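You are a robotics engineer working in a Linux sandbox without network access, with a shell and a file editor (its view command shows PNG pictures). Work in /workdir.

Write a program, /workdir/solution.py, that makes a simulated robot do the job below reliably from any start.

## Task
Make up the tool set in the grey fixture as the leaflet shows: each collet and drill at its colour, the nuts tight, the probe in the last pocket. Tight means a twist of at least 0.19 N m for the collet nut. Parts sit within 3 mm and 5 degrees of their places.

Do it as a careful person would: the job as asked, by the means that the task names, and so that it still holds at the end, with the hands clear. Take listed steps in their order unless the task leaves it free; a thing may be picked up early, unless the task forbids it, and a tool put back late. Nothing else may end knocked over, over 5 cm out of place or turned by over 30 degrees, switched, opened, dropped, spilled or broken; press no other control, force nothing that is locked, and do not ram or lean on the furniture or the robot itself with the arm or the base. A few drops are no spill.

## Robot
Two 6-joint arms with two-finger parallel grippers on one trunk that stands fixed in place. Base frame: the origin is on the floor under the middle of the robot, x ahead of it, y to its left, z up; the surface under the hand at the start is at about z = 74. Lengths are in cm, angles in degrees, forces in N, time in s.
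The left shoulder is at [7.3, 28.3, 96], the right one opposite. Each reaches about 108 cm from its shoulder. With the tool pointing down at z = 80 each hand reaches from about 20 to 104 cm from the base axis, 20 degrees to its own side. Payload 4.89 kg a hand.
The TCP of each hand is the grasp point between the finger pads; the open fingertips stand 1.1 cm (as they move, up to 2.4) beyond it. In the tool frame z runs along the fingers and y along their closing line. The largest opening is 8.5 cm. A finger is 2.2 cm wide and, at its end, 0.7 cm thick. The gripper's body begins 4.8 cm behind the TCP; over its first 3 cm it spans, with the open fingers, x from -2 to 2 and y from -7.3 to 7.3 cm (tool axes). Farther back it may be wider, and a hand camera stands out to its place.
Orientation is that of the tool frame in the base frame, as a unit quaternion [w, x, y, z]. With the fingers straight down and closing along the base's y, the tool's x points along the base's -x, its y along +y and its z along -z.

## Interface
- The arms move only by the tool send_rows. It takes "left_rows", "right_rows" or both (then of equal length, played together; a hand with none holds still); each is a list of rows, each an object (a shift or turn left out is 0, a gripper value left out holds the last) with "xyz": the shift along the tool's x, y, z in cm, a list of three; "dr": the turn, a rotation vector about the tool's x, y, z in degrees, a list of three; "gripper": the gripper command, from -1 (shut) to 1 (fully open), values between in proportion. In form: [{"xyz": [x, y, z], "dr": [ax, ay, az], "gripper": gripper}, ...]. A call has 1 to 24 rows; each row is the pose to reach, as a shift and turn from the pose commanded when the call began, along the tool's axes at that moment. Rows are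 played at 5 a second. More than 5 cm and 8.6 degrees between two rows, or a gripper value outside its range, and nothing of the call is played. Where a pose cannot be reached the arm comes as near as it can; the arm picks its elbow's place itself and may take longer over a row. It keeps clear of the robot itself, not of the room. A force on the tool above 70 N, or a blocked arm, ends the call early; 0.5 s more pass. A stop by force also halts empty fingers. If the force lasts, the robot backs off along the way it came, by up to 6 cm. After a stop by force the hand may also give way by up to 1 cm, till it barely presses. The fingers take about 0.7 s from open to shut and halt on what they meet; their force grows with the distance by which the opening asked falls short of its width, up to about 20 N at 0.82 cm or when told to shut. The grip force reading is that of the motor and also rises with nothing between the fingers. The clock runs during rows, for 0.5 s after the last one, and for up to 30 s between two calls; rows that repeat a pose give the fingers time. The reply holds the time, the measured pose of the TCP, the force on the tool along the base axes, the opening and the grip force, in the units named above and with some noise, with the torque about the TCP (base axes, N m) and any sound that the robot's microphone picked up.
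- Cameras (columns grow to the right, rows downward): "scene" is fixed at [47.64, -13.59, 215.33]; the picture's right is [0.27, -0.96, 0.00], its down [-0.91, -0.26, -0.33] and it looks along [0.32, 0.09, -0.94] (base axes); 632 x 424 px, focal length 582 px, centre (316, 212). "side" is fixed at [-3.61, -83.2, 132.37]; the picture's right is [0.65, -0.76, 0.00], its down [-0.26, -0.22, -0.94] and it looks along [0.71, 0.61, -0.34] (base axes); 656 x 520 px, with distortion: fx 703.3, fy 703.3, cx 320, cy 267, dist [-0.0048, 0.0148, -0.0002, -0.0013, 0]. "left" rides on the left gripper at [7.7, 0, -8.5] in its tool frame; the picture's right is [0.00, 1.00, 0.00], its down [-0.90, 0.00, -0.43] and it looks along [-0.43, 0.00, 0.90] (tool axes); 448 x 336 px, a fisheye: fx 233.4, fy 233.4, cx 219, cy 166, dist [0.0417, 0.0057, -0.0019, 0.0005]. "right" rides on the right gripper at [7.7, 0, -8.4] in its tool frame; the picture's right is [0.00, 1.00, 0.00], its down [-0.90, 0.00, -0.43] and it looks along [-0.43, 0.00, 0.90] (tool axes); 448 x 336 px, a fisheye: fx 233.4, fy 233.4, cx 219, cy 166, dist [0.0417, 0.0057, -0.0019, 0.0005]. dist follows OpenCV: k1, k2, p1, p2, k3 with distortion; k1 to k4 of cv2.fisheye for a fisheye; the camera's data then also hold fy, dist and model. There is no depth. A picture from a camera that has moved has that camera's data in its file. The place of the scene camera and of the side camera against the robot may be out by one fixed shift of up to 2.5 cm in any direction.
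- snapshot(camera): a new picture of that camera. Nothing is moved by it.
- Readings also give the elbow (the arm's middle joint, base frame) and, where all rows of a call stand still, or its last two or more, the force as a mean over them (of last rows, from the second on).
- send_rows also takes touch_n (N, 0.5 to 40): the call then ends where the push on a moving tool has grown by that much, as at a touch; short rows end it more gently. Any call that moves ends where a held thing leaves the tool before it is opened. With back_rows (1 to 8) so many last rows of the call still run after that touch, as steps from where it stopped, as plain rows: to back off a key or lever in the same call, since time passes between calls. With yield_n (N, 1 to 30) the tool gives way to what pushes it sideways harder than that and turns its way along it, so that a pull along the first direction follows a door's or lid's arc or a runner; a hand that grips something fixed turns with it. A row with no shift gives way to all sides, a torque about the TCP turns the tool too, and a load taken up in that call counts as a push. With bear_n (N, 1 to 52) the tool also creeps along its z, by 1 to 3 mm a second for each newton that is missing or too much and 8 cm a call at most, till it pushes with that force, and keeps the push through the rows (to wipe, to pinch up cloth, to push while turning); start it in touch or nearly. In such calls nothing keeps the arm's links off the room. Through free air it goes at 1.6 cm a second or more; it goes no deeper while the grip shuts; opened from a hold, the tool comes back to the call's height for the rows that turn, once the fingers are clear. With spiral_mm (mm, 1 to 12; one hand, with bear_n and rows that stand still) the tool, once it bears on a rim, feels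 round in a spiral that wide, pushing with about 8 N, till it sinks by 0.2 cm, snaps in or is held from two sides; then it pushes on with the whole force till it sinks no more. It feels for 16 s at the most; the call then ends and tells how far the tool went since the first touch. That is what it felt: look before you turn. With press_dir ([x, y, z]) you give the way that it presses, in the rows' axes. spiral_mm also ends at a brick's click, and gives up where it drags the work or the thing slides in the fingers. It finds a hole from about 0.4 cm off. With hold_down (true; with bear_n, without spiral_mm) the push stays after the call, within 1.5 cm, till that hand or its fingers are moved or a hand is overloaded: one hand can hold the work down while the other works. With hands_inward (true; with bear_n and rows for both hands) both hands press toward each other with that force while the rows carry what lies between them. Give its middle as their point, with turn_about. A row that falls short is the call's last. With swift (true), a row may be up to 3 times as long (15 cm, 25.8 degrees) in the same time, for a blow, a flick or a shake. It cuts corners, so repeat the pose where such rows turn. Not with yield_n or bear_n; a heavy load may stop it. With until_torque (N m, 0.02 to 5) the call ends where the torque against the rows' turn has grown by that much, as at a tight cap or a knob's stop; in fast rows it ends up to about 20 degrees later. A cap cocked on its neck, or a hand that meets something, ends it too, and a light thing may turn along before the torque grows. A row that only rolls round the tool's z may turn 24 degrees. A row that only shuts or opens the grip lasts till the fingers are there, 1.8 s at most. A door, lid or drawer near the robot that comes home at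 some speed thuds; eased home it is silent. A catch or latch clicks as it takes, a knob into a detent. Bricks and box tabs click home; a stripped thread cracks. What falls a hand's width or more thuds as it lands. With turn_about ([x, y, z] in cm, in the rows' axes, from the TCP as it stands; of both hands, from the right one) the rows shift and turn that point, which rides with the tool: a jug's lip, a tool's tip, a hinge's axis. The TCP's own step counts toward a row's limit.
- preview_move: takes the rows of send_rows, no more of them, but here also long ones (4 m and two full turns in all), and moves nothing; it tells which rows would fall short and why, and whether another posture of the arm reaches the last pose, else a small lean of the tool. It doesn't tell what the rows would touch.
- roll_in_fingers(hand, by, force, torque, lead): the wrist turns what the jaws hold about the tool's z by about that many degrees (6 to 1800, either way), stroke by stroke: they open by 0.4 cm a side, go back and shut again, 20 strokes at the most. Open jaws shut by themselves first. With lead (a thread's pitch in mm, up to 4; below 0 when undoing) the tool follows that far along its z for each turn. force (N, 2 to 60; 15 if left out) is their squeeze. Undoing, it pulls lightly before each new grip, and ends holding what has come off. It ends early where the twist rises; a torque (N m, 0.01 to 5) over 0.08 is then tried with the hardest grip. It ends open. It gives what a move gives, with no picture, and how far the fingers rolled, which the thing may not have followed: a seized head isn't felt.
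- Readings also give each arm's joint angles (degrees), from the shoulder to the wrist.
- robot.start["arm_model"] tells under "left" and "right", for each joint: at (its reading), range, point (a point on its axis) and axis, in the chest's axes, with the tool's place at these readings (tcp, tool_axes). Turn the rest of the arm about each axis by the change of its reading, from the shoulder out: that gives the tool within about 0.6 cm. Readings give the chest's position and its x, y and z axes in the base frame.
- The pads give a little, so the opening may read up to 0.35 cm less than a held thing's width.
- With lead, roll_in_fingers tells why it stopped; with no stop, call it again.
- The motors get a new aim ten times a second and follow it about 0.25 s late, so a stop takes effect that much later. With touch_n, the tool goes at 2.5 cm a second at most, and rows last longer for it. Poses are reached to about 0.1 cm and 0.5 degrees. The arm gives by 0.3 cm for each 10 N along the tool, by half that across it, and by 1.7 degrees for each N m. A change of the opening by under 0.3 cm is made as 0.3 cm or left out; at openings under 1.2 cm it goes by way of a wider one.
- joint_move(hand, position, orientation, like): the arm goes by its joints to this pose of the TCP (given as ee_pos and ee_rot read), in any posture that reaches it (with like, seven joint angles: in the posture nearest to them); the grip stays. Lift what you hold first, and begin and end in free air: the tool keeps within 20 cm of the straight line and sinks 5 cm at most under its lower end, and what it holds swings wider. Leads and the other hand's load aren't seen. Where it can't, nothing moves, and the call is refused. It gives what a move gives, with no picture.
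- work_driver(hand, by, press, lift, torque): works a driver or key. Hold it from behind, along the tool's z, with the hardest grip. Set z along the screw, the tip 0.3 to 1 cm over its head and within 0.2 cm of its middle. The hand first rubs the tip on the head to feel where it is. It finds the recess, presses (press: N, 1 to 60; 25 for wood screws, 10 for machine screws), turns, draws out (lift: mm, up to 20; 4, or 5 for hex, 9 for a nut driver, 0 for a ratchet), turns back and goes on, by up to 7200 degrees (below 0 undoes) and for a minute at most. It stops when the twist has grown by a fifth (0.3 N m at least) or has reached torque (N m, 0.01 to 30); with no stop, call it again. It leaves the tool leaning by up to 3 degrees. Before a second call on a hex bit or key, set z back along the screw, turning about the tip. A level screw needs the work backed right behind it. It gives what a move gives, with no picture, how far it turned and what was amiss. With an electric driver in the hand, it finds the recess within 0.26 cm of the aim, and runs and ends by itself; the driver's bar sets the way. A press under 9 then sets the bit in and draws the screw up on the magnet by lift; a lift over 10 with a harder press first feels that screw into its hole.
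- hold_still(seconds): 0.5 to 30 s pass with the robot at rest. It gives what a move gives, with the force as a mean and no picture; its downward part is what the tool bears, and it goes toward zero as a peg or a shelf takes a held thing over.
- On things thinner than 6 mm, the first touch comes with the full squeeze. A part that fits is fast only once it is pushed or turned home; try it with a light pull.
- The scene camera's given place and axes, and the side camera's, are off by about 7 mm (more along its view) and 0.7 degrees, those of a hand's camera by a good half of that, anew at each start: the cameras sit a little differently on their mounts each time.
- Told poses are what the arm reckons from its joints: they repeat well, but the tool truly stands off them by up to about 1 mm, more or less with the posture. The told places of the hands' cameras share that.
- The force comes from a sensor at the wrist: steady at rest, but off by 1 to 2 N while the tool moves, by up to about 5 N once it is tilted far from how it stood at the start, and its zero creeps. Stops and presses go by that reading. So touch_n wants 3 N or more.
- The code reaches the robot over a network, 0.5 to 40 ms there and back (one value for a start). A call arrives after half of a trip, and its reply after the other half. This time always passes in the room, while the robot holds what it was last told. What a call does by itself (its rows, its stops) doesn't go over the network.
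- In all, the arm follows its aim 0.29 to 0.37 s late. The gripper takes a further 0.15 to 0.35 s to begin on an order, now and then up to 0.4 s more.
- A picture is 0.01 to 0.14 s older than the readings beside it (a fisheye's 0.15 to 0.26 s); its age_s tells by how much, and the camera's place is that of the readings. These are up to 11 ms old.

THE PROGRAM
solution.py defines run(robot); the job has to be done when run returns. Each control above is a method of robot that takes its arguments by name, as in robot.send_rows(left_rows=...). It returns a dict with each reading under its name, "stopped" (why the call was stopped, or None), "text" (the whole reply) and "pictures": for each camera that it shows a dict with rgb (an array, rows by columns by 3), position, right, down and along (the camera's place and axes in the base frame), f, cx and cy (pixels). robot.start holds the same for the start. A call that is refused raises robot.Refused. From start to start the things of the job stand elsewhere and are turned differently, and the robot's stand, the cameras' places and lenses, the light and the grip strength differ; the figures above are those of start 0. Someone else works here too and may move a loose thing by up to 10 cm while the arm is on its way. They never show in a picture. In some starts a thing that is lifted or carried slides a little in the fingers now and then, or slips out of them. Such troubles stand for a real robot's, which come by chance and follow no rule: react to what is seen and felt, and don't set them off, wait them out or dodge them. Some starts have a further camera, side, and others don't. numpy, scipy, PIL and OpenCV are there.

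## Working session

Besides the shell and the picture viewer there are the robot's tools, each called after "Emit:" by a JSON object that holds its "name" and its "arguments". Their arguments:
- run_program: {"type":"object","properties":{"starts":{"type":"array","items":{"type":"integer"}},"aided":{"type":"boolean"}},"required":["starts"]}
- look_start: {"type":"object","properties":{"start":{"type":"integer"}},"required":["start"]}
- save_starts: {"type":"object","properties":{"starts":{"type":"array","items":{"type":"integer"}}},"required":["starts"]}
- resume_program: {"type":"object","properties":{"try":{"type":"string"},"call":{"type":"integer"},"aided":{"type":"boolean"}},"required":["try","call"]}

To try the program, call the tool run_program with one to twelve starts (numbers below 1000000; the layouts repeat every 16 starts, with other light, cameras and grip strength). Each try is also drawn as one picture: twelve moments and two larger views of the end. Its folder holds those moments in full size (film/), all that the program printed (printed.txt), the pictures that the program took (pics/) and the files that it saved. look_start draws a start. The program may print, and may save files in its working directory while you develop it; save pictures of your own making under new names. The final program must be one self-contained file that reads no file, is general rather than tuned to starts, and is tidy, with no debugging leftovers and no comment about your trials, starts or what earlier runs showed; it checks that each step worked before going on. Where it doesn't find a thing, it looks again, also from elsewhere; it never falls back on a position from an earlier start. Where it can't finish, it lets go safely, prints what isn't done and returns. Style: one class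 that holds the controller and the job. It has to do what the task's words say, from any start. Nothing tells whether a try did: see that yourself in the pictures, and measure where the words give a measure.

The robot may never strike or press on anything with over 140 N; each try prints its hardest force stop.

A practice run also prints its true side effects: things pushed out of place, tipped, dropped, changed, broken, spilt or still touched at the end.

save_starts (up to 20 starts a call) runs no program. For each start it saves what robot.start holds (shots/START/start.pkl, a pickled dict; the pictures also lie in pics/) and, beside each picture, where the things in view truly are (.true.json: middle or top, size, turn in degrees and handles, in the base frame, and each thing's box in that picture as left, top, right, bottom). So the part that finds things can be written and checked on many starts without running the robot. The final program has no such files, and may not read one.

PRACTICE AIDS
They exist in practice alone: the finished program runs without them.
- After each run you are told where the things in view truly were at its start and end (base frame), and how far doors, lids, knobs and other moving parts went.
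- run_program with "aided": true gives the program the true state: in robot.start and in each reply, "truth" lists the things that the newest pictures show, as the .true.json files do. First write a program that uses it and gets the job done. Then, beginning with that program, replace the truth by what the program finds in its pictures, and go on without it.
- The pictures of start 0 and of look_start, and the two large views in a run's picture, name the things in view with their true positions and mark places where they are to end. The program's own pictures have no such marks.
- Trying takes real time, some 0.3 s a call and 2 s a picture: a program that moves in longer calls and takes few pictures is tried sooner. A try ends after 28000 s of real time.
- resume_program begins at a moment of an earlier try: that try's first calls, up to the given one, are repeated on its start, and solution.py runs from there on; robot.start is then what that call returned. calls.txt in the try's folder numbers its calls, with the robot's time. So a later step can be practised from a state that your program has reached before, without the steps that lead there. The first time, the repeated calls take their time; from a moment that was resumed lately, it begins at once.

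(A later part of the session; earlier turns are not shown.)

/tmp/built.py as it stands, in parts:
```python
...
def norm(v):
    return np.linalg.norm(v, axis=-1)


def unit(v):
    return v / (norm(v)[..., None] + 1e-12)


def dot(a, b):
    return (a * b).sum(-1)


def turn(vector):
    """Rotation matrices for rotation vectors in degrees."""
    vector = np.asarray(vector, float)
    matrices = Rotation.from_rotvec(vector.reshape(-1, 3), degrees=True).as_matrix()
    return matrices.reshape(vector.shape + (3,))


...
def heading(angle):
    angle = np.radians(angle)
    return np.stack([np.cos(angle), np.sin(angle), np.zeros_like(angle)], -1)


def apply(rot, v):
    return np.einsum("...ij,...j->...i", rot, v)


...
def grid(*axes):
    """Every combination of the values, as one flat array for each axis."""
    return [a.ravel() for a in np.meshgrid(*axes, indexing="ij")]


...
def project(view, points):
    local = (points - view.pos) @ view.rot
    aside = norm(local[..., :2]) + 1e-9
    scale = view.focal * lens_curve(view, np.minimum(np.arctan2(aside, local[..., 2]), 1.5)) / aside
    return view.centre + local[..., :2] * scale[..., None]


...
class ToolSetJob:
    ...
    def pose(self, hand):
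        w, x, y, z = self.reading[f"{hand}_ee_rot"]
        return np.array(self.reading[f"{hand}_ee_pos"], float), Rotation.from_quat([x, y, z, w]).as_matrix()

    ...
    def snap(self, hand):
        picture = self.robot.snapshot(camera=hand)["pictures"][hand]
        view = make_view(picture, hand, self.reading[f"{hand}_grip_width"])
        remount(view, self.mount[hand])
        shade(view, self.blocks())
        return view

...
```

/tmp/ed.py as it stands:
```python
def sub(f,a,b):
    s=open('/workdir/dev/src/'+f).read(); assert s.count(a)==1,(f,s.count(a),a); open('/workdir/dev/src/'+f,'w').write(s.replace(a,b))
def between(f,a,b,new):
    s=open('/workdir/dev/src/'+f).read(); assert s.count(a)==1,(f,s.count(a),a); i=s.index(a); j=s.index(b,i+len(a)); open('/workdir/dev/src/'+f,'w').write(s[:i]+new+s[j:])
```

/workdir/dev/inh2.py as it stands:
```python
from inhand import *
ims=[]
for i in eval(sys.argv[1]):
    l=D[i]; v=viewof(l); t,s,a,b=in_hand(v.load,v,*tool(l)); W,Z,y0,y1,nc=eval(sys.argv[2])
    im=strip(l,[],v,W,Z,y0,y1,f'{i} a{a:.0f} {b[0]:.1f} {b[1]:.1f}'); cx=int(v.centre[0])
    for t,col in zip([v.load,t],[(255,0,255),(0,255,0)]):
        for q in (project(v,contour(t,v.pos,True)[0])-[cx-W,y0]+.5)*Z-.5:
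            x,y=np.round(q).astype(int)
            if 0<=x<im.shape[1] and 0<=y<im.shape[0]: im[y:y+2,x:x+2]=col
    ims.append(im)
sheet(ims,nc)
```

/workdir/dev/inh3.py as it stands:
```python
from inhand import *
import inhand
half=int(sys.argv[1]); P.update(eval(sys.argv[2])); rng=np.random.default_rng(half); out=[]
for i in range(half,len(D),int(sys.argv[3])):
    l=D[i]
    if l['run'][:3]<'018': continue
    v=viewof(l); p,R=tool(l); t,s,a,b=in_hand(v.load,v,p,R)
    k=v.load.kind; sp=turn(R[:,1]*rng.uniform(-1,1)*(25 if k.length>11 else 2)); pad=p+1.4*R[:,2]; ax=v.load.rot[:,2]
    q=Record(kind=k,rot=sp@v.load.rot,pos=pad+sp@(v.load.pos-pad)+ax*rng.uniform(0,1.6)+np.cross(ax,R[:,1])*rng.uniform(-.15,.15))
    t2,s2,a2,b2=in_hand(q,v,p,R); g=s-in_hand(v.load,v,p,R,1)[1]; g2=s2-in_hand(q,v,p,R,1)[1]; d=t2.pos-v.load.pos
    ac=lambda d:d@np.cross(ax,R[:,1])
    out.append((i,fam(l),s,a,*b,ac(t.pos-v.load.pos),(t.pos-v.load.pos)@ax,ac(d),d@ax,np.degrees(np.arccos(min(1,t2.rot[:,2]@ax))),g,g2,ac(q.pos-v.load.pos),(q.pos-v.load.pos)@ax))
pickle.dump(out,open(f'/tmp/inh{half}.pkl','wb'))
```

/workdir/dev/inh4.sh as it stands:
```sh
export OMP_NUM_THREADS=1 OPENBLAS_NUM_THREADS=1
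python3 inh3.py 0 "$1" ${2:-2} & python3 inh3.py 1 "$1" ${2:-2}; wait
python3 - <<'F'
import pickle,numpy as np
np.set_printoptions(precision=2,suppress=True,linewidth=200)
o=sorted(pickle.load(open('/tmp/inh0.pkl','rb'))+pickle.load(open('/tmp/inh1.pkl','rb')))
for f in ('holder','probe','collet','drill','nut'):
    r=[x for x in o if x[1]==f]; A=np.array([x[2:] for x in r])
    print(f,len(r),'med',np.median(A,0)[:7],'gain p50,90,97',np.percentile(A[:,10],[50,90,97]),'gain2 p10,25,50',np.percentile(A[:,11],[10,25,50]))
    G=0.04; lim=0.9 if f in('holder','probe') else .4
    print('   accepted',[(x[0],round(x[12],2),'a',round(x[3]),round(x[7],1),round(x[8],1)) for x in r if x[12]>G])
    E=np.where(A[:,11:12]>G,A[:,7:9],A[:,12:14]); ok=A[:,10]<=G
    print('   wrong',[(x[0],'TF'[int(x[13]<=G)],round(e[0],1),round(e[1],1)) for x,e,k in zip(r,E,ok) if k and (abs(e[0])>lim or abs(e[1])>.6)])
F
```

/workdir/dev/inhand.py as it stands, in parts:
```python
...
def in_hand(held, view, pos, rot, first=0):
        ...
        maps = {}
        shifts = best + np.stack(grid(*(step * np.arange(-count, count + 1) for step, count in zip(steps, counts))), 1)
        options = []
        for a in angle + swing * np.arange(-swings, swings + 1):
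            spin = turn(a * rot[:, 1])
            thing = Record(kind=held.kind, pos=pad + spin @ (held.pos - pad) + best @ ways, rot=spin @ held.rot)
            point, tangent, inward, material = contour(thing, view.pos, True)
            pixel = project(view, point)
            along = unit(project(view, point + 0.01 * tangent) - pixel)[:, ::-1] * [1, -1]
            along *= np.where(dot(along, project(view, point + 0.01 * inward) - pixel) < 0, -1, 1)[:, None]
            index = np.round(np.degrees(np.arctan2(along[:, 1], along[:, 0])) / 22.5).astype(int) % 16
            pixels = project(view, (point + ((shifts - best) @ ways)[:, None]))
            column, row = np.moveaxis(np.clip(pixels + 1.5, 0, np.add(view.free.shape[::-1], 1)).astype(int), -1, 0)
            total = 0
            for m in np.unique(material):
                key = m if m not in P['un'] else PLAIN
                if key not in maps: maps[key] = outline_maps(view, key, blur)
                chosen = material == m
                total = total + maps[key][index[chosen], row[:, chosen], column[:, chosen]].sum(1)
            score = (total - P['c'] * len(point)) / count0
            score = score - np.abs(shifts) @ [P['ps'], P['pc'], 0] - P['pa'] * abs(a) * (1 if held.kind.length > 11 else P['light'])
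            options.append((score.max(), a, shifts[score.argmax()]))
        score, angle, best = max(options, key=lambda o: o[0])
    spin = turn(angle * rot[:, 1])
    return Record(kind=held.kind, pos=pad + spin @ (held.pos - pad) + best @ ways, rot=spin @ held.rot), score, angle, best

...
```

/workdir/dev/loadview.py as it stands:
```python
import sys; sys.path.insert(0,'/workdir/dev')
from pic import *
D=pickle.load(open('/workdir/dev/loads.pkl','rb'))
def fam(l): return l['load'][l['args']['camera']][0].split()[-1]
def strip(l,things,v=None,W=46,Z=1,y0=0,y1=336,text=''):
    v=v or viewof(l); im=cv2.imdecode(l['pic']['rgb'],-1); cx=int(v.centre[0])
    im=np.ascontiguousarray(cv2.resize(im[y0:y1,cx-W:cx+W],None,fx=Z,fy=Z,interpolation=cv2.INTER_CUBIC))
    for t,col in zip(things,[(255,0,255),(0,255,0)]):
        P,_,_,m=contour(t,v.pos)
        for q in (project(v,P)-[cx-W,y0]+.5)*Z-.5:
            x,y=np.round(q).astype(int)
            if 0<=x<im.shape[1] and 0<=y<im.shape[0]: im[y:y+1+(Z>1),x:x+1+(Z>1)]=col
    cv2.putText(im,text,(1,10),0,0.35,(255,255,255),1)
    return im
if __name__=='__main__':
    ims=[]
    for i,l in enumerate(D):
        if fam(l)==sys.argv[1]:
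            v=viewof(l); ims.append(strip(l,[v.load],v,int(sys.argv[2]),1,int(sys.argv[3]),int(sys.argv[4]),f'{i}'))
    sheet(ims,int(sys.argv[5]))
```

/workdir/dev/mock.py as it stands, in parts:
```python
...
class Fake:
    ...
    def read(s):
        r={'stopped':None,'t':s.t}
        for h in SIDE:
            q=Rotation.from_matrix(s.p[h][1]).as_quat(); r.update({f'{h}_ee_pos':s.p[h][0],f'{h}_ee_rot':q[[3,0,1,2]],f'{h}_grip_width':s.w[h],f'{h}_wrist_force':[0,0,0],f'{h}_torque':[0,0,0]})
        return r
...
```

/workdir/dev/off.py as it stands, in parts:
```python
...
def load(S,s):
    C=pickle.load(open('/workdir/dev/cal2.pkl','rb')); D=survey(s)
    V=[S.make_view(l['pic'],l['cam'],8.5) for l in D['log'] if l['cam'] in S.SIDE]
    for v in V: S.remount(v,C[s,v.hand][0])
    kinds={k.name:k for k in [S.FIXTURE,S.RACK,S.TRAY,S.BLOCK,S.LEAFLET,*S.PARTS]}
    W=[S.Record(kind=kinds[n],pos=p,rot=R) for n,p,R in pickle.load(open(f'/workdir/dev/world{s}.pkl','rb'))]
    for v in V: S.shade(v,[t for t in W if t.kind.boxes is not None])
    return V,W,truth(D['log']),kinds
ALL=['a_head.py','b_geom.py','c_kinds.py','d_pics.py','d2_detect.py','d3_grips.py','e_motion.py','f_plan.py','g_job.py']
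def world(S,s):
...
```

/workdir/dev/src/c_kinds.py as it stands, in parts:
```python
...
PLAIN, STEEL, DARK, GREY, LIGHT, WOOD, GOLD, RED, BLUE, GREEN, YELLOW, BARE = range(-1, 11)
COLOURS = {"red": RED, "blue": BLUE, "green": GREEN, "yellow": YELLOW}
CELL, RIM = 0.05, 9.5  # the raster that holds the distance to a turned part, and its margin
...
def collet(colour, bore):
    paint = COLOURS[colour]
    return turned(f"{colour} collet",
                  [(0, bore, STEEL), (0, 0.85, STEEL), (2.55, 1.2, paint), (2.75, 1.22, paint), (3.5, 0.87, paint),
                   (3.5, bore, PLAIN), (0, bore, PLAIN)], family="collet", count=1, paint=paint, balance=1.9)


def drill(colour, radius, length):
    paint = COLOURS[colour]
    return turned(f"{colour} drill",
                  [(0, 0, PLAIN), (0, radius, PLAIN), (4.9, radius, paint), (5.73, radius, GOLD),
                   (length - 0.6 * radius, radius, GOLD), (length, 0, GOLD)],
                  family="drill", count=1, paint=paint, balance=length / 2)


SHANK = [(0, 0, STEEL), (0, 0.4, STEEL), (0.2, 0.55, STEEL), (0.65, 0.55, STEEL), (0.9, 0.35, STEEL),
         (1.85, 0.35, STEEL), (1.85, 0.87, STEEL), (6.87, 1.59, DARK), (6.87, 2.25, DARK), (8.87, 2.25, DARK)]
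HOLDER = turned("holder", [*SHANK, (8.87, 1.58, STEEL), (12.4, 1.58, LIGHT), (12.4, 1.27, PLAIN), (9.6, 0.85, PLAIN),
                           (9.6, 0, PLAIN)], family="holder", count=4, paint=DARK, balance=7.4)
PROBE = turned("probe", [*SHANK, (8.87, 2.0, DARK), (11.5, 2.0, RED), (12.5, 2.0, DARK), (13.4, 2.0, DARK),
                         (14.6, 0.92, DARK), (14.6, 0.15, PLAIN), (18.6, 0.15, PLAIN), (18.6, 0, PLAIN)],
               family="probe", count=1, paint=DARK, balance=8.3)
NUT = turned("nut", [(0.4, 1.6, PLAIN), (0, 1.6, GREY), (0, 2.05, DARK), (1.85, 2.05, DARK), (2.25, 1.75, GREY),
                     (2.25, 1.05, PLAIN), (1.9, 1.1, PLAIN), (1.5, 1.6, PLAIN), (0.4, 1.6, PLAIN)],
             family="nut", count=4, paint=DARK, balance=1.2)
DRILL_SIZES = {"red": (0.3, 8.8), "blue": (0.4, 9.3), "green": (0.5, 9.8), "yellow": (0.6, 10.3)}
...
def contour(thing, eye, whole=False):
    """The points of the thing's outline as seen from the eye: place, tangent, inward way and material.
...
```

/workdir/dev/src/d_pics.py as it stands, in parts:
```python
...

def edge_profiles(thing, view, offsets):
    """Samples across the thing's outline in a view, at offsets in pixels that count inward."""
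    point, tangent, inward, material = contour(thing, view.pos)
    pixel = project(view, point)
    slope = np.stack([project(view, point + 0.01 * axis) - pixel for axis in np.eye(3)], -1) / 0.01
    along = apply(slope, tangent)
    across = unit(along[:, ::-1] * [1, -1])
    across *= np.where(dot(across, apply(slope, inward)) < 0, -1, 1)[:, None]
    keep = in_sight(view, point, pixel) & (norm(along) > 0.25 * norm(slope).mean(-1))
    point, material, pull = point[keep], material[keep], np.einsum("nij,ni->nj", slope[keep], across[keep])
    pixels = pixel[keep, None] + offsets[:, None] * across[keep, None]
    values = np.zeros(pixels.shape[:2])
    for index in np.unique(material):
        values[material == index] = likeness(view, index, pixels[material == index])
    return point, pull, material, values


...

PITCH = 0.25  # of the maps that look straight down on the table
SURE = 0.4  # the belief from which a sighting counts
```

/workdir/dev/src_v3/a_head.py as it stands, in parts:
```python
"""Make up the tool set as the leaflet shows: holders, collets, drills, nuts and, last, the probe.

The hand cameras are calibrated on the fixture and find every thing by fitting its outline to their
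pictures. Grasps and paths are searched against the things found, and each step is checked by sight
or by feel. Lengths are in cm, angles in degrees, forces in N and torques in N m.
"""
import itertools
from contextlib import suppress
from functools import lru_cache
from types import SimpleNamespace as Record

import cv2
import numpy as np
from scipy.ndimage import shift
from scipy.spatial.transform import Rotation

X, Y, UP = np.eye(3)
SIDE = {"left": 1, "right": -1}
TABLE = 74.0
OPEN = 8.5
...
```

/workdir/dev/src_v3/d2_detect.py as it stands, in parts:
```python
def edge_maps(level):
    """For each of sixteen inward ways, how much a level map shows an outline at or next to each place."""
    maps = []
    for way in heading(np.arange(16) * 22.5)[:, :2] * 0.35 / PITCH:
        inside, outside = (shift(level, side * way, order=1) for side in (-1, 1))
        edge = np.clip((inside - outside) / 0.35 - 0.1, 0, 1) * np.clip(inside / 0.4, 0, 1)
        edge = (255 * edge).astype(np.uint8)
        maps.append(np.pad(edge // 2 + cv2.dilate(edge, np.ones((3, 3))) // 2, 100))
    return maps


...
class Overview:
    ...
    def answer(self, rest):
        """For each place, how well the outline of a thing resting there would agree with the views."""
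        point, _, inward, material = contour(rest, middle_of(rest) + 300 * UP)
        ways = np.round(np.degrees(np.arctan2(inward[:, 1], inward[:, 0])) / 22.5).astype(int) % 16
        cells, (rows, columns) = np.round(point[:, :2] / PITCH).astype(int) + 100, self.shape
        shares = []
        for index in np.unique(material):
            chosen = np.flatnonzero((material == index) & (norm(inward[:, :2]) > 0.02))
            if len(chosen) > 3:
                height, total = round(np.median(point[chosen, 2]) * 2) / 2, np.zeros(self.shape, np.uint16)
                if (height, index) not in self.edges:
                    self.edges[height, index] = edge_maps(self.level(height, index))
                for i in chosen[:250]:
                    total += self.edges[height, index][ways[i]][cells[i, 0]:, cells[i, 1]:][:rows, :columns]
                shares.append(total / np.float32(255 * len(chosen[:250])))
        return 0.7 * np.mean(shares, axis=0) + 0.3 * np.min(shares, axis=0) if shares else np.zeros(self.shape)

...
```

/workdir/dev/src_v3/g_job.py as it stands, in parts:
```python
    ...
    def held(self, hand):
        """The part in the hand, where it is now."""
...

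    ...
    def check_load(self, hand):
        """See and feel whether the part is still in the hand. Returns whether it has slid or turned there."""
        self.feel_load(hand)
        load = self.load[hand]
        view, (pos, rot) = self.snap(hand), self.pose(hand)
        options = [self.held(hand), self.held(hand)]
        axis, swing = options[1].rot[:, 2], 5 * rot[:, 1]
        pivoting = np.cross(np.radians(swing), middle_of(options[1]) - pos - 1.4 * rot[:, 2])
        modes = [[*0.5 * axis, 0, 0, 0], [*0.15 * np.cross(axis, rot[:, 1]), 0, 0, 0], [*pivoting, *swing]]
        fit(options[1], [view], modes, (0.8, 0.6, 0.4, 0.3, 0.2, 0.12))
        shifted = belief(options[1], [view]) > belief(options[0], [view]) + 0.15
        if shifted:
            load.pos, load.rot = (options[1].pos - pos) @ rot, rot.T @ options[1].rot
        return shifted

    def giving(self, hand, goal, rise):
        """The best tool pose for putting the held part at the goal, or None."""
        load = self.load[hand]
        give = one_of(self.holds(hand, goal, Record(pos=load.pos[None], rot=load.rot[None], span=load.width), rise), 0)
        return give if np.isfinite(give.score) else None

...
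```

View /workdir/v/a.png

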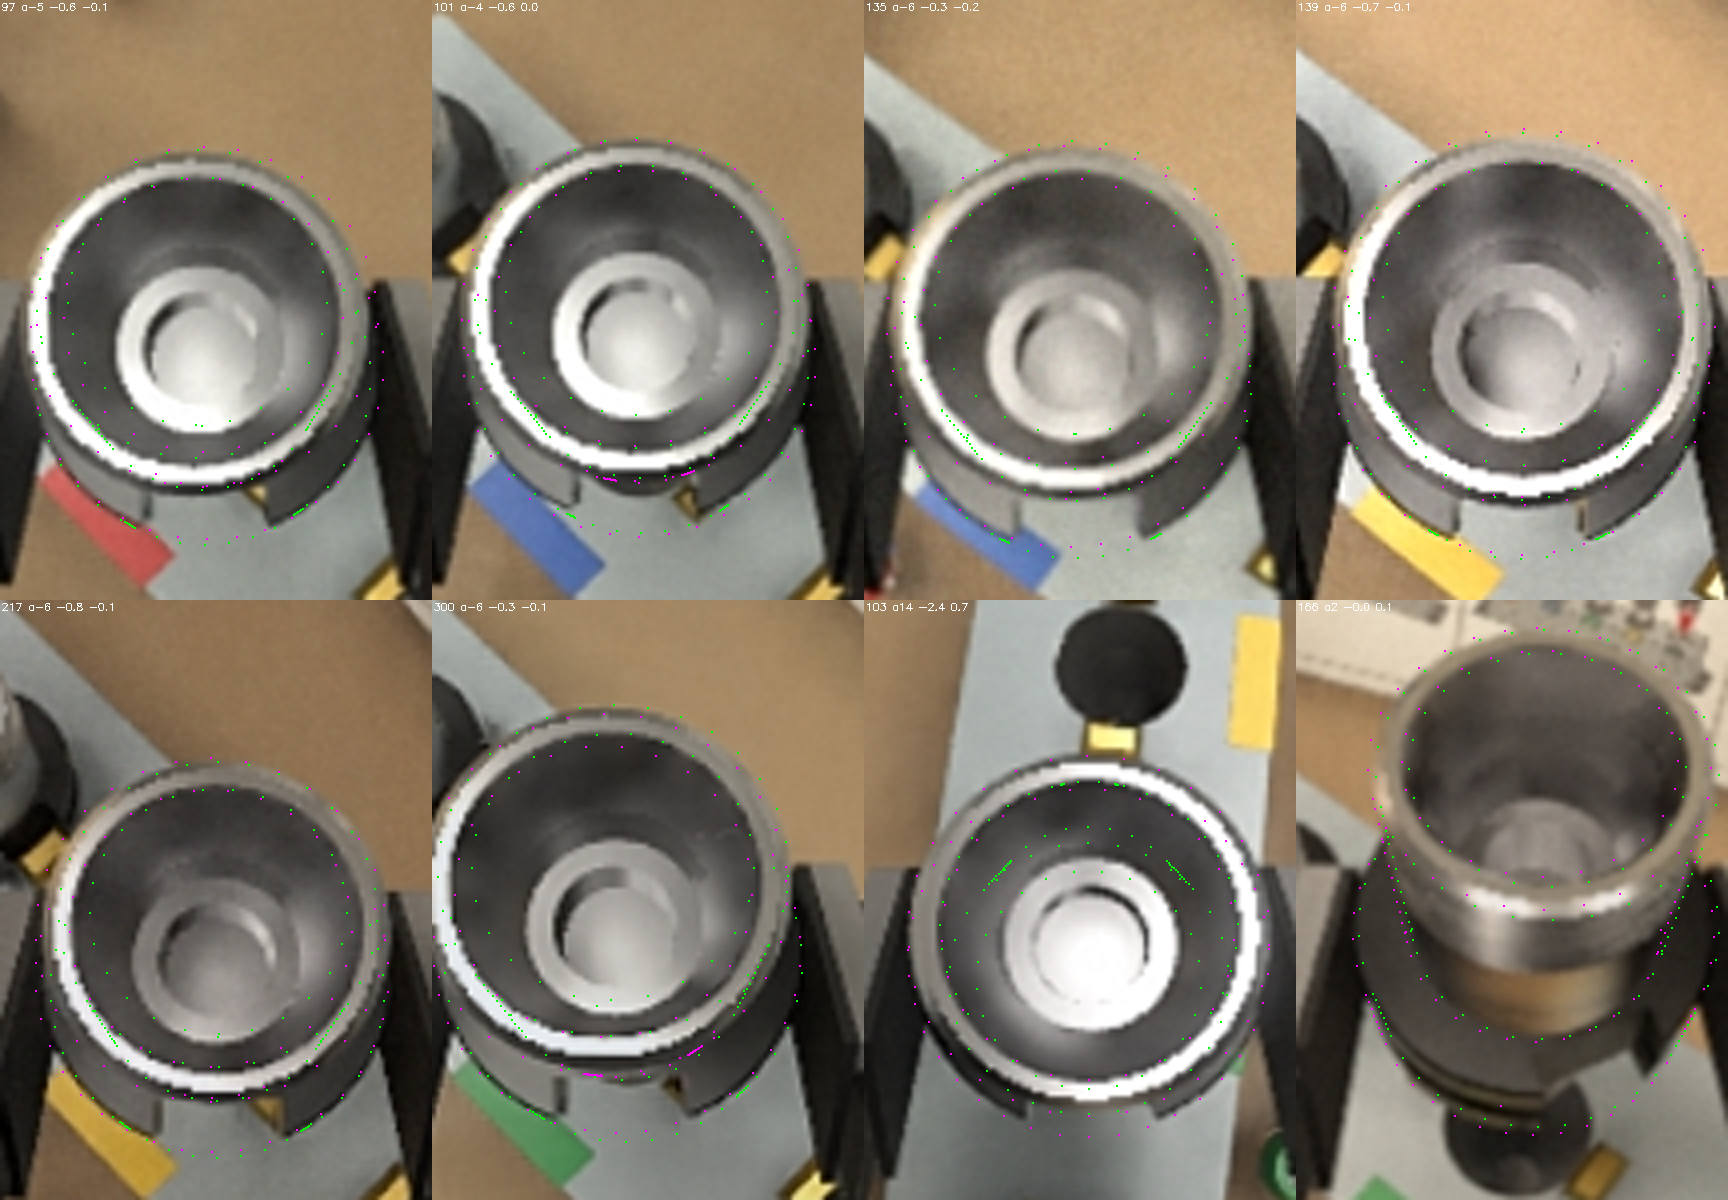

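```bash
cd /workdir/dev; python3 - <<'E'
from ed import *
sub('c_kinds.py','''(8.87, 1.58, STEEL), (12.4, 1.58, LIGHT), (12.4, 1.27, PLAIN), (9.6, 0.85, PLAIN),
                           (9.6, 0, PLAIN)], family="holder", count=4, paint=DARK, balance=7.4)''','''(8.87, 1.55, STEEL), (12.4, 1.55, LIGHT), (12.4, 1.33, PLAIN), (9.7, 1.0, LIGHT),
                           (9.7, 0.64, PLAIN), (8.8, 0.64, PLAIN), (8.8, 0, PLAIN)], family="holder", count=4, paint=DARK)''')
sub('c_kinds.py','''(14.6, 0.15, PLAIN), (18.6, 0.15, PLAIN), (18.6, 0, PLAIN)],
               family="probe", count=1, paint=DARK, balance=8.3)''','''(14.6, 0.25, PLAIN), (15.7, 0.25, PLAIN), (16.2, 0.12, PLAIN),
                         (18.9, 0.12, PLAIN), (18.9, 0, PLAIN)], family="probe", count=1, paint=DARK)''')
sub('c_kinds.py',', balance=1.2)',')'); sub('c_kinds.py',', balance=1.9)',')'); sub('c_kinds.py',', balance=length / 2)',')')
s=open('inhand.py').read()
s=s.replace("            along = unit(project(view, point + 0.01 * tangent) - pixel)[:, ::-1] * [1, -1]\n","            along = unit(project(view, point + 0.01 * tangent) - pixel)[:, ::-1] * [1, -1]\n            weight = norm(np.cross(tangent, unit(point - view.pos)))\n")
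s=s.replace("column[:, chosen]].sum(1)","column[:, chosen]] @ weight[chosen]").replace("P['c'] * len(point)","P['c'] * weight.sum()")
open('inhand.py','w').write(s)
s=open('inh3.py').read()
s=s.replace("if l['run'][:3]<'018': continue","if l['run'][:3]<'018' or len(sys.argv)>4 and fam(l) not in sys.argv[4]: continue")
open('inh3.py','w').write(s)
s=open('inh4.sh').read()
s=s.replace("${2:-2}","${2:-2} $3").replace("A=np.array([x[2:] for x in r])","A=np.array([x[2:] for x in r])\n    if not r: continue")
open('inh4.sh','w').write(s)
E
grep -n "kind.length\|length" src/*.py | grep -n "18\.\|14\.6" ; bash inh4.sh "{}" 2 holder | sed 's/np.float64//g; s/[(),]//g';  python3 inh2.py "[97,139,300,103]" "54,4,125,275,4"; cp ../v/a.png ../v/b.png;  python3 inh2.py "[256,322,323,229,279,254]" "72,2,0,336,6"
```

```text
14:src/d3_grips.py:60:    width, top = {"holder": (2.5, 12.4), "probe": (1.3, 14.6), "collet": (1.3, 3.5), "drill": (0.0, kind.length),
holder 98 med [ 0.22  0.    0.    0.    0.07 -0.09  0.02] gain p509097 [0.   0.01 0.04] gain2 p102550 [0.01 0.03 0.07]
   accepted [99 0.04 'a' 4 0.7 -1.0 259 0.04 'a' -15 -2.4 0.6 286 0.04 'a' -1 -0.2 -0.4]
   wrong [8 'F' -3.2 2.0 10 'F' 0.8 1.2 12 'T' 1.4 -0.0 13 'F' -3.4 1.8 73 'F' 2.0 1.3 103 'T' 1.0 0.5 105 'F' -2.1 0.5 126 'T' -2.6 0.9 127 'F' 2.5 1.8 128 'T' -1.6 0.3 129 'F' -1.6 0.2 130 'F' -1.2 0.3 139 'T' 1.0 0.4 166 'F' -0.4 1.0 167 'F' -1.9 1.4 182 'F' 0.1 0.8 188 'T' 1.4 -0.0 189 'T' 0.1 0.7 200 'F' 2.7 2.0 202 'F' -2.4 1.9 203 'T' 0.3 0.8 231 'F' -0.6 1.1 232 'T' -1.6 0.2 234 'F' -3.2 1.9 260 'F' -3.1 1.9 261 'F' 3.4 1.9 283 'F' 1.2 0.9 301 'T' 1.2 0.7]
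```

View /workdir/v/b.png

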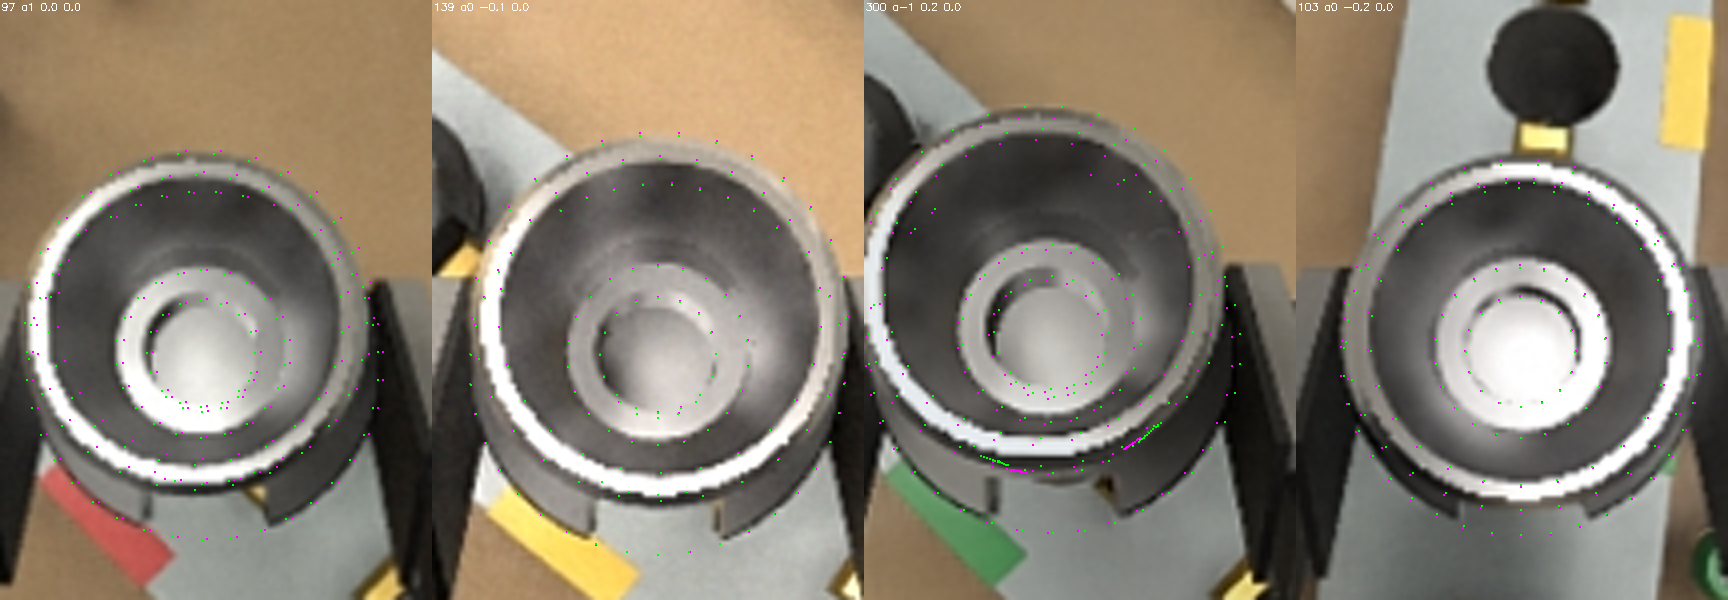

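View /workdir/v/a.png

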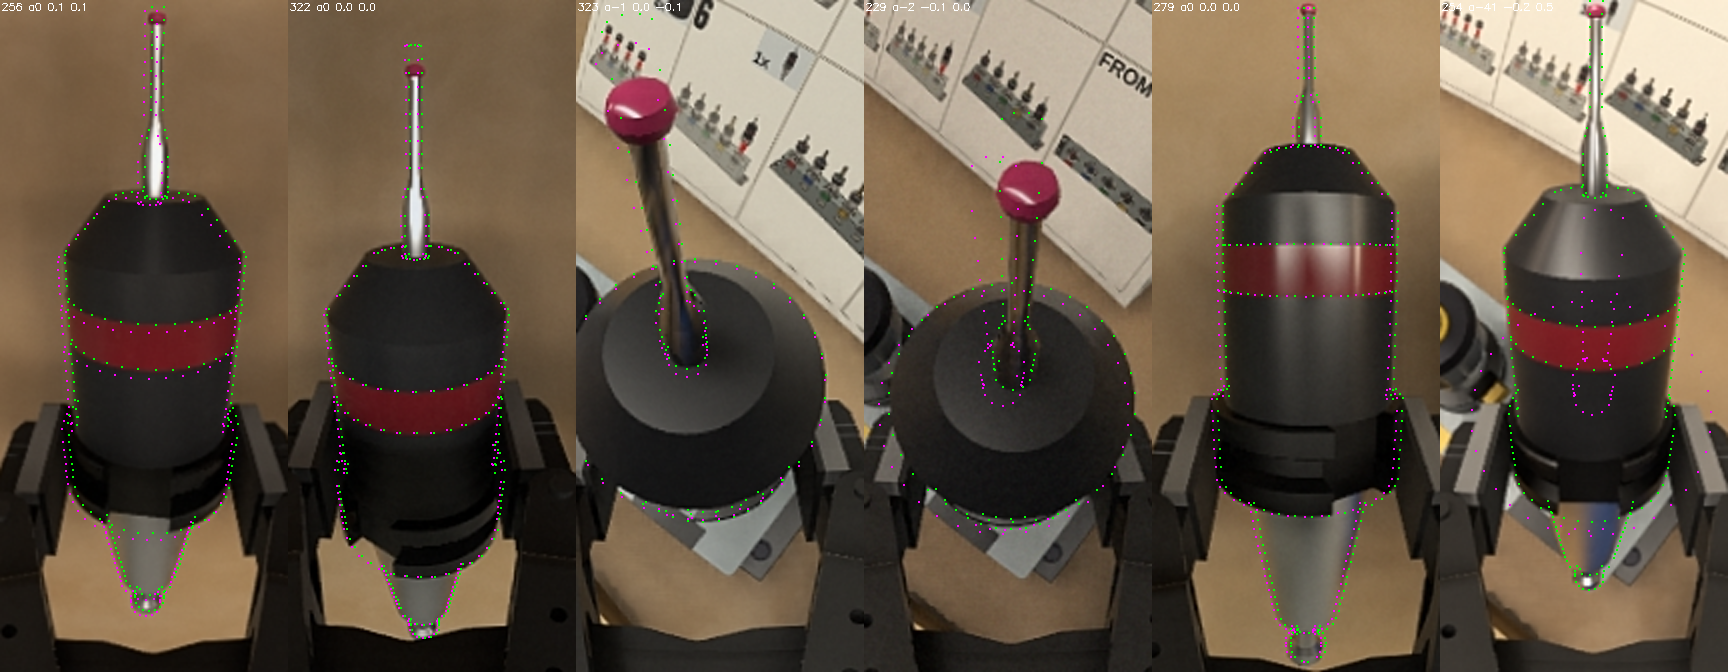

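```bash
cd /workdir/dev; sed -i 's/(18.9, 0.12, PLAIN), (18.9, 0, PLAIN)/(18.6, 0.12, PLAIN), (18.6, 0, PLAIN)/' src/c_kinds.py; for p in "dict(ps=0.008,pc=0.03,pa=0.0007)" "dict(ps=0.008,pc=0.03,pa=0.0007,free=0.07,wf=1.0,c=0.15)" "dict(ps=0.01,pc=0.04,pa=0.001,free=0.07,wf=1.0,c=0.15,un=(-1,0,1,2,3))" ; do echo $p; bash inh4.sh "$p" 2 holder | sed 's/np.float64//g; s/[(),]//g'; done
```

```text
dict(ps=0.008,pc=0.03,pa=0.0007)
holder 98 med [ 0.23  0.    0.   -0.07  0.07 -0.1   0.  ] gain p509097 [0.   0.01 0.04] gain2 p102550 [0.03 0.07 0.11]
   accepted [98 0.06 'a' 17 2.6 -0.3 99 0.07 'a' 16 2.7 -1.4 259 0.07 'a' -15 -2.4 0.6]
   wrong [8 'F' -3.2 2.0 75 'T' 1.0 0.7 103 'T' 1.9 -2.0 105 'F' -2.1 0.5 128 'T' -1.4 0.2 129 'F' -1.6 0.2 139 'T' 2.5 -1.7 182 'F' 0.1 0.8 188 'T' 1.0 -0.0 189 'T' 0.7 1.0 231 'F' -0.6 1.1 232 'T' -1.1 0.1 233 'F' 0.7 1.4 234 'T' -1.6 0.4 301 'T' 1.3 0.6]
dict(ps=0.008,pc=0.03,pa=0.0007,free=0.07,wf=1.0,c=0.15)
holder 98 med [ 0.28  0.    0.   -0.07  0.07 -0.2   0.01] gain p509097 [0.   0.02 0.05] gain2 p102550 [0.04 0.09 0.12]
   accepted [98 0.06 'a' 18 3.1 -0.9 99 0.07 'a' 17 2.8 -1.3 259 0.1 'a' -16 -2.5 0.6 286 0.05 'a' -6 -0.9 -0.2]
   wrong [28 'T' -1.9 0.7 103 'T' 1.9 -2.0 105 'F' -2.1 0.5 128 'T' -1.4 0.2 129 'F' -1.6 0.2 130 'F' -1.2 0.3 182 'F' 0.1 0.8 184 'T' -0.9 0.1 188 'T' 1.0 -0.0 189 'T' 0.9 0.6 232 'T' -1.6 0.2 234 'T' -1.6 0.5]
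dict(ps=0.01,pc=0.04,pa=0.001,free=0.07,wf=1.0,c=0.15,un=(-1,0,1,2,3))
holder 98 med [ 0.3  -0.7   0.04  0.    0.07 -0.18  0.04] gain p509097 [0.   0.02 0.03] gain2 p102550 [0.02 0.05 0.08]
   accepted [259 0.09 'a' -16 -2.5 0.8]
   wrong [28 'T' -2.2 0.8 30 'T' -0.9 0.2 98 'T' 1.0 0.2 99 'T' -0.1 -1.6 105 'F' -2.1 0.5 126 'T' -2.3 0.9 128 'T' -1.5 0.2 129 'F' -1.6 0.2 130 'F' -1.2 0.3 139 'T' 2.4 0.0 182 'F' 0.1 0.8 188 'T' 1.2 0.0 199 'F' 1.6 1.2 200 'F' 2.7 2.0 232 'T' -1.6 0.2 234 'T' -1.6 0.5 236 'F' 1.9 1.1 237 'F' -2.8 0.8 283 'F' 1.2 0.9 286 'F' 2.1 1.2 287 'T' -1.6 0.7]
```

```bash
cd /workdir/dev; sed -i 's/^P=dict(.*/P=dict(ps=0.008,pc=0.03,pa=0.0007,free=0.07,wf=1.0,c=0.15,light=8,un=(PLAIN,STEEL,LIGHT,GREY))/' inhand.py; python3 inh2.py "[259,105,128,232,234,286]" "56,3,40,336,6"; python3 -c "
from loadview import *
print([(i,D[i]['run'],D[i]['n']) for i in (259,105,128,232,234,286)])"
```

```text
[(259, '021_start35', 190), (105, '019_start12', 333), (128, '019_start8', 119), (232, '021_start32', 829), (234, '021_start32', 923), (286, '021_start37', 213)]
```

View /workdir/v/a.png

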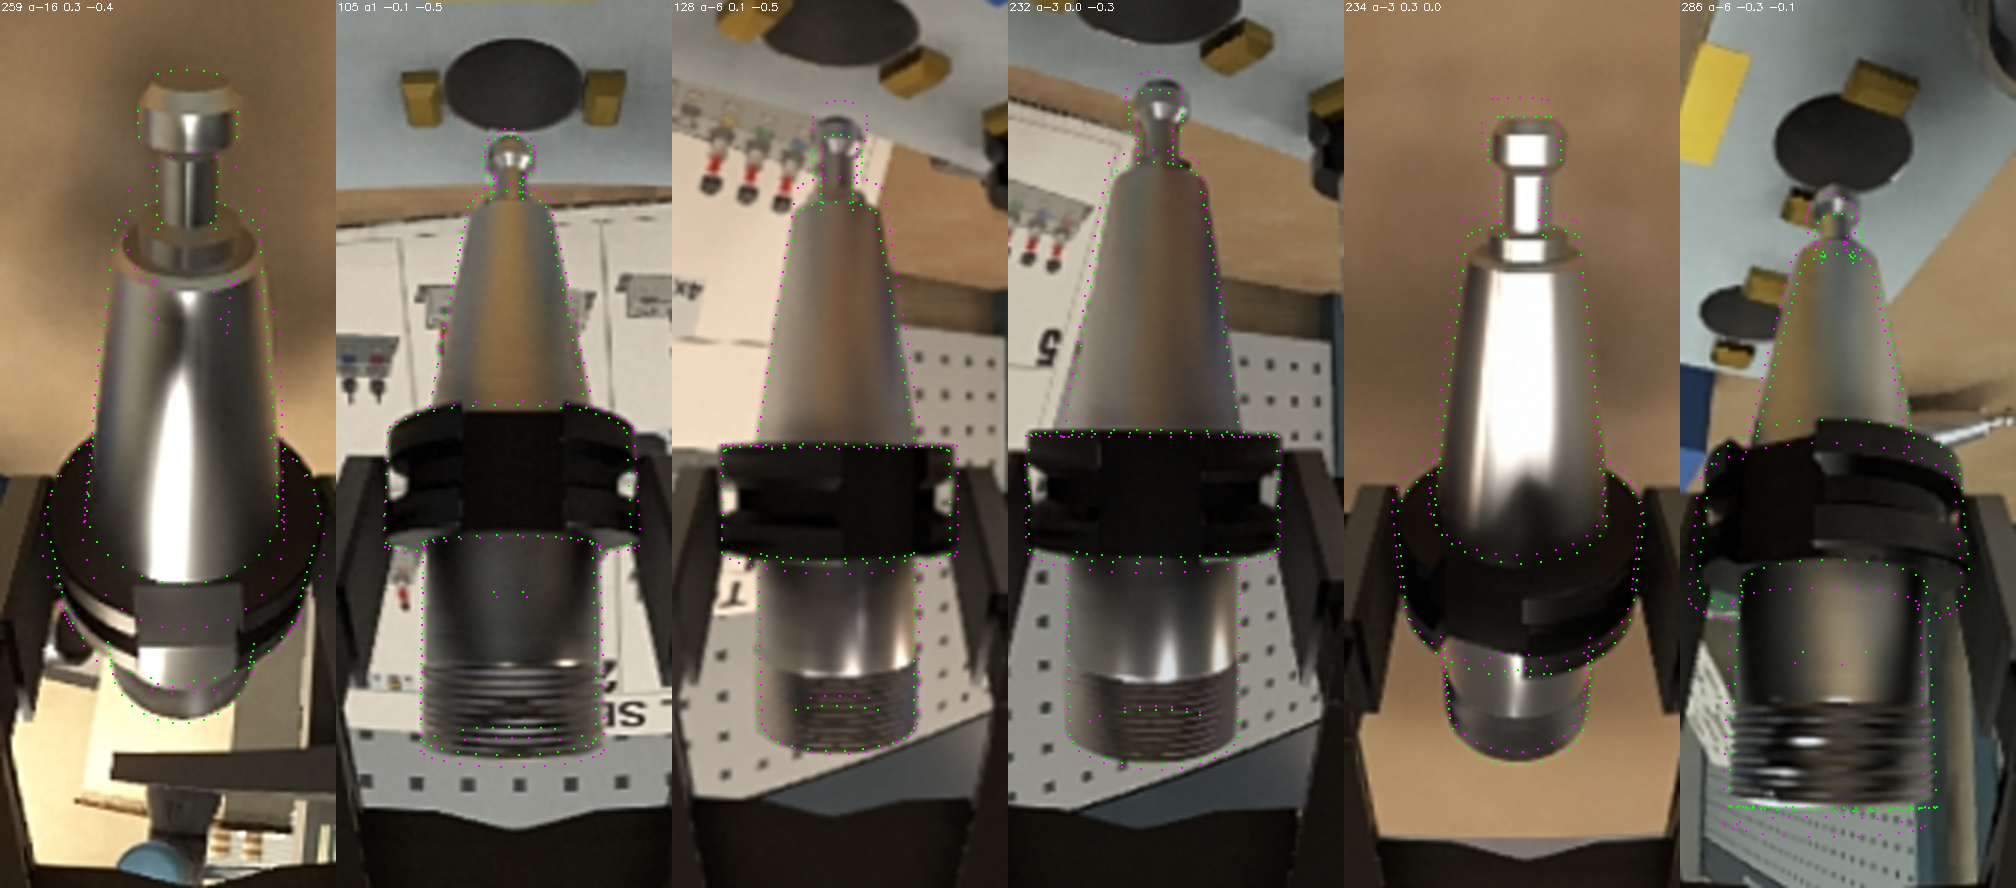

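```bash
cd /workdir/dev; python3 - <<'E'
from ed import *
sub('c_kinds.py','(1.85, 0.35, STEEL), (1.85, 0.87, STEEL), (6.87, 1.59, DARK),','(1.8, 0.35, STEEL), (1.8, 0.52, STEEL), (2.1, 0.52, STEEL), (2.1, 0.88, STEEL),\n         (6.87, 1.59, DARK),')
sub('d_pics.py','''def edge_profiles(thing, view, offsets):
    """Samples across the thing's outline in a view, at offsets in pixels that count inward."""
    point, tangent, inward, material = contour(thing, view.pos)
    pixel = project(view, point)
    slope = np.stack([project(view, point + 0.01 * axis) - pixel for axis in np.eye(3)], -1) / 0.01
    along = apply(slope, tangent)
    across = unit(along[:, ::-1] * [1, -1])
    across *= np.where(dot(across, apply(slope, inward)) < 0, -1, 1)[:, None]
    keep''','''def pictured(view, point, tangent, inward):
    """Outline points in a view: their pixels, the pixels per cm and the ways along and into the outline."""
    pixel = project(view, point)
    slope = np.stack([project(view, point + 0.01 * axis) - pixel for axis in np.eye(3)], -1) / 0.01
    along = apply(slope, tangent)
    across = unit(along[:, ::-1] * [1, -1])
    return pixel, slope, along, across * np.where(dot(across, apply(slope, inward)) < 0, -1, 1)[:, None]


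def edge_profiles(thing, view, offsets):
    """Samples across the thing's outline in a view, at offsets in pixels that count inward."""
    point, tangent, inward, material = contour(thing, view.pos)
    pixel, slope, along, across = pictured(view, point, tangent, inward)
    keep''')
sub('d_pics.py','''PITCH = 0.25''','''WAYS = heading(np.arange(16) * 22.5)[:, :2]


def way_of(vectors):
    """The nearest of the sixteen ways."""
    return (vectors[:, :2] @ WAYS.T).argmax(1)


def either_side(image, step):
    """An image as it is a step ahead of each pixel, and a step behind."""
    return [cv2.warpAffine(image, np.c_[np.eye(2), side * step], image.shape[1::-1], borderMode=cv2.BORDER_REPLICATE)
            for side in (-1, 1)]


def rim_maps(view, material, blur):
    """For each inward way, how much each pixel looks like the material's rim. Any edge will do for bare metal."""
    if material == PLAIN:
        sides = [either_side(view.tones / np.float32(200), 1.3 * way) for way in WAYS]
        maps = np.array([np.minimum(norm(inside - outside) / 0.07, 1) for inside, outside in sides])
        maps = np.maximum(maps - 0.7 * np.roll(maps, 4, 0), 0)
    else:
        sides = [either_side(view.maps[material] / np.float32(100) - 1, 1.3 * way) for way in WAYS]
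        maps = [np.clip((inside - outside) / 0.35, 0, 1) * np.clip(inside / 0.4, 0, 1) for inside, outside in sides]
    return np.array([np.pad(cv2.GaussianBlur(layer, (0, 0), blur), 1) for layer in maps])


def moved_in_hand(held, view, pad, hinge):
    """The pose to which a held part has slid or swung about the pads' hinge, or None if the view shows it unmoved."""
    ways = np.array([held.rot[:, 2], np.cross(held.rot[:, 2], hinge), hinge])
    count, maps = len(contour(held, view.pos, True)[0]), lru_cache(lambda *key: rim_maps(view, *key))
    odds = [0.008, 0.03, 0, 0.0007 if held.kind.length > 11 else 0.005]

    def posed(move):
        swing = turn(move[3] * hinge)
        return Record(kind=held.kind, pos=pad + swing @ (held.pos - pad) + move[:3] @ ways, rot=swing @ held.rot)

    def best_near(move, blur, steps, counts):
        *spans, angles = (step * np.arange(-n, n + 1) for step, n in zip(steps, counts))
        options, shifts = [], np.stack(grid(*spans), 1)
        for angle in angles:
            point, tangent, inward, material = contour(posed(move + [0, 0, 0, angle]), view.pos, True)
            way, material = way_of(pictured(view, point, tangent, inward)[3]), np.where(np.isin(material, METALS), PLAIN, material)
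            pixels = project(view, point + (shifts @ ways)[:, None])
            column, row = np.clip(pixels + 1.5, 0, np.add(view.free.shape[::-1], 1)).astype(int).T
            shown = np.zeros(row.shape)
            for index in np.unique(material):
                chosen = material == index
                shown[chosen] = maps(index, blur)[way[chosen, None], row[chosen], column[chosen]]
            moves = move + np.c_[shifts, np.full(len(shifts), angle)]
            scores = norm(np.cross(tangent, unit(point - view.pos))) @ (shown - 0.15) / count - np.abs(moves) @ odds
            options.append((scores.max(), moves[scores.argmax()]))
        return max(options, key=lambda option: option[0])

    closely = 0.7, (0.04, 0.07, 0.07, 0.7), (5, 4, 2, 4)
    score, move = best_near(best_near(np.zeros(4), 1.5, (0.15, 0.2, 0.1, 2.0), (16, 5, 0, 30))[1], *closely)
    return posed(move * [1, 1, 0, 1]) if score > best_near(np.zeros(4), *closely)[0] + 0.05 else None


PITCH = 0.25''')
sub('c_kinds.py','COLOURS = {','METALS = STEEL, GREY, LIGHT\nCOLOURS = {')
sub('d2_detect.py','''    for way in heading(np.arange(16) * 22.5)[:, :2] * 0.35 / PITCH:
        inside, outside = (shift(level, side * way, order=1) for side in (-1, 1))
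''','''    for way in WAYS:
        inside, outside = either_side(level, way[::-1] * 0.35 / PITCH)
''')
sub('d2_detect.py','''        ways = np.round(np.degrees(np.arctan2(inward[:, 1], inward[:, 0])) / 22.5).astype(int) % 16
        cells, (rows, columns) = np.round(point[:, :2] / PITCH).astype(int) + 100, self.shape''','''        ways, cells, (rows, columns) = way_of(inward), np.round(point[:, :2] / PITCH).astype(int) + 100, self.shape''')
sub('a_head.py','from scipy.ndimage import shift\n','')
between('g_job.py','        load = self.load[hand]\n        view, (pos, rot)','    def giving','''        load, (pos, rot) = self.load[hand], self.pose(hand)
        moved = moved_in_hand(self.held(hand), self.snap(hand), pos + 1.4 * rot[:, 2], rot[:, 1])
        if moved:
            load.pos, load.rot = (moved.pos - pos) @ rot, rot.T @ moved.rot
        return bool(moved)

''')
E
cat ed.py; grep -n "shift(" src/*.py | grep -v z_dev; sed -n '/def check_load/,/def giving/p' src/g_job.py
```

```text
def sub(f,a,b):
    s=open('/workdir/dev/src/'+f).read(); assert s.count(a)==1,(f,s.count(a),a); open('/workdir/dev/src/'+f,'w').write(s.replace(a,b))
def between(f,a,b,new):
    s=open('/workdir/dev/src/'+f).read(); assert s.count(a)==1,(f,s.count(a),a); i=s.index(a); j=s.index(b,i+len(a)); open('/workdir/dev/src/'+f,'w').write(s[:i]+new+s[j:])
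    def check_load(self, hand):
        """See and feel whether the part is still in the hand. Returns whether it has slid or turned there."""
        self.feel_load(hand)
        load, (pos, rot) = self.load[hand], self.pose(hand)
        moved = moved_in_hand(self.held(hand), self.snap(hand), pos + 1.4 * rot[:, 2], rot[:, 1])
        if moved:
            load.pos, load.rot = (moved.pos - pos) @ rot, rot.T @ moved.rot
        return bool(moved)

    def giving(self, hand, goal, rise):
```

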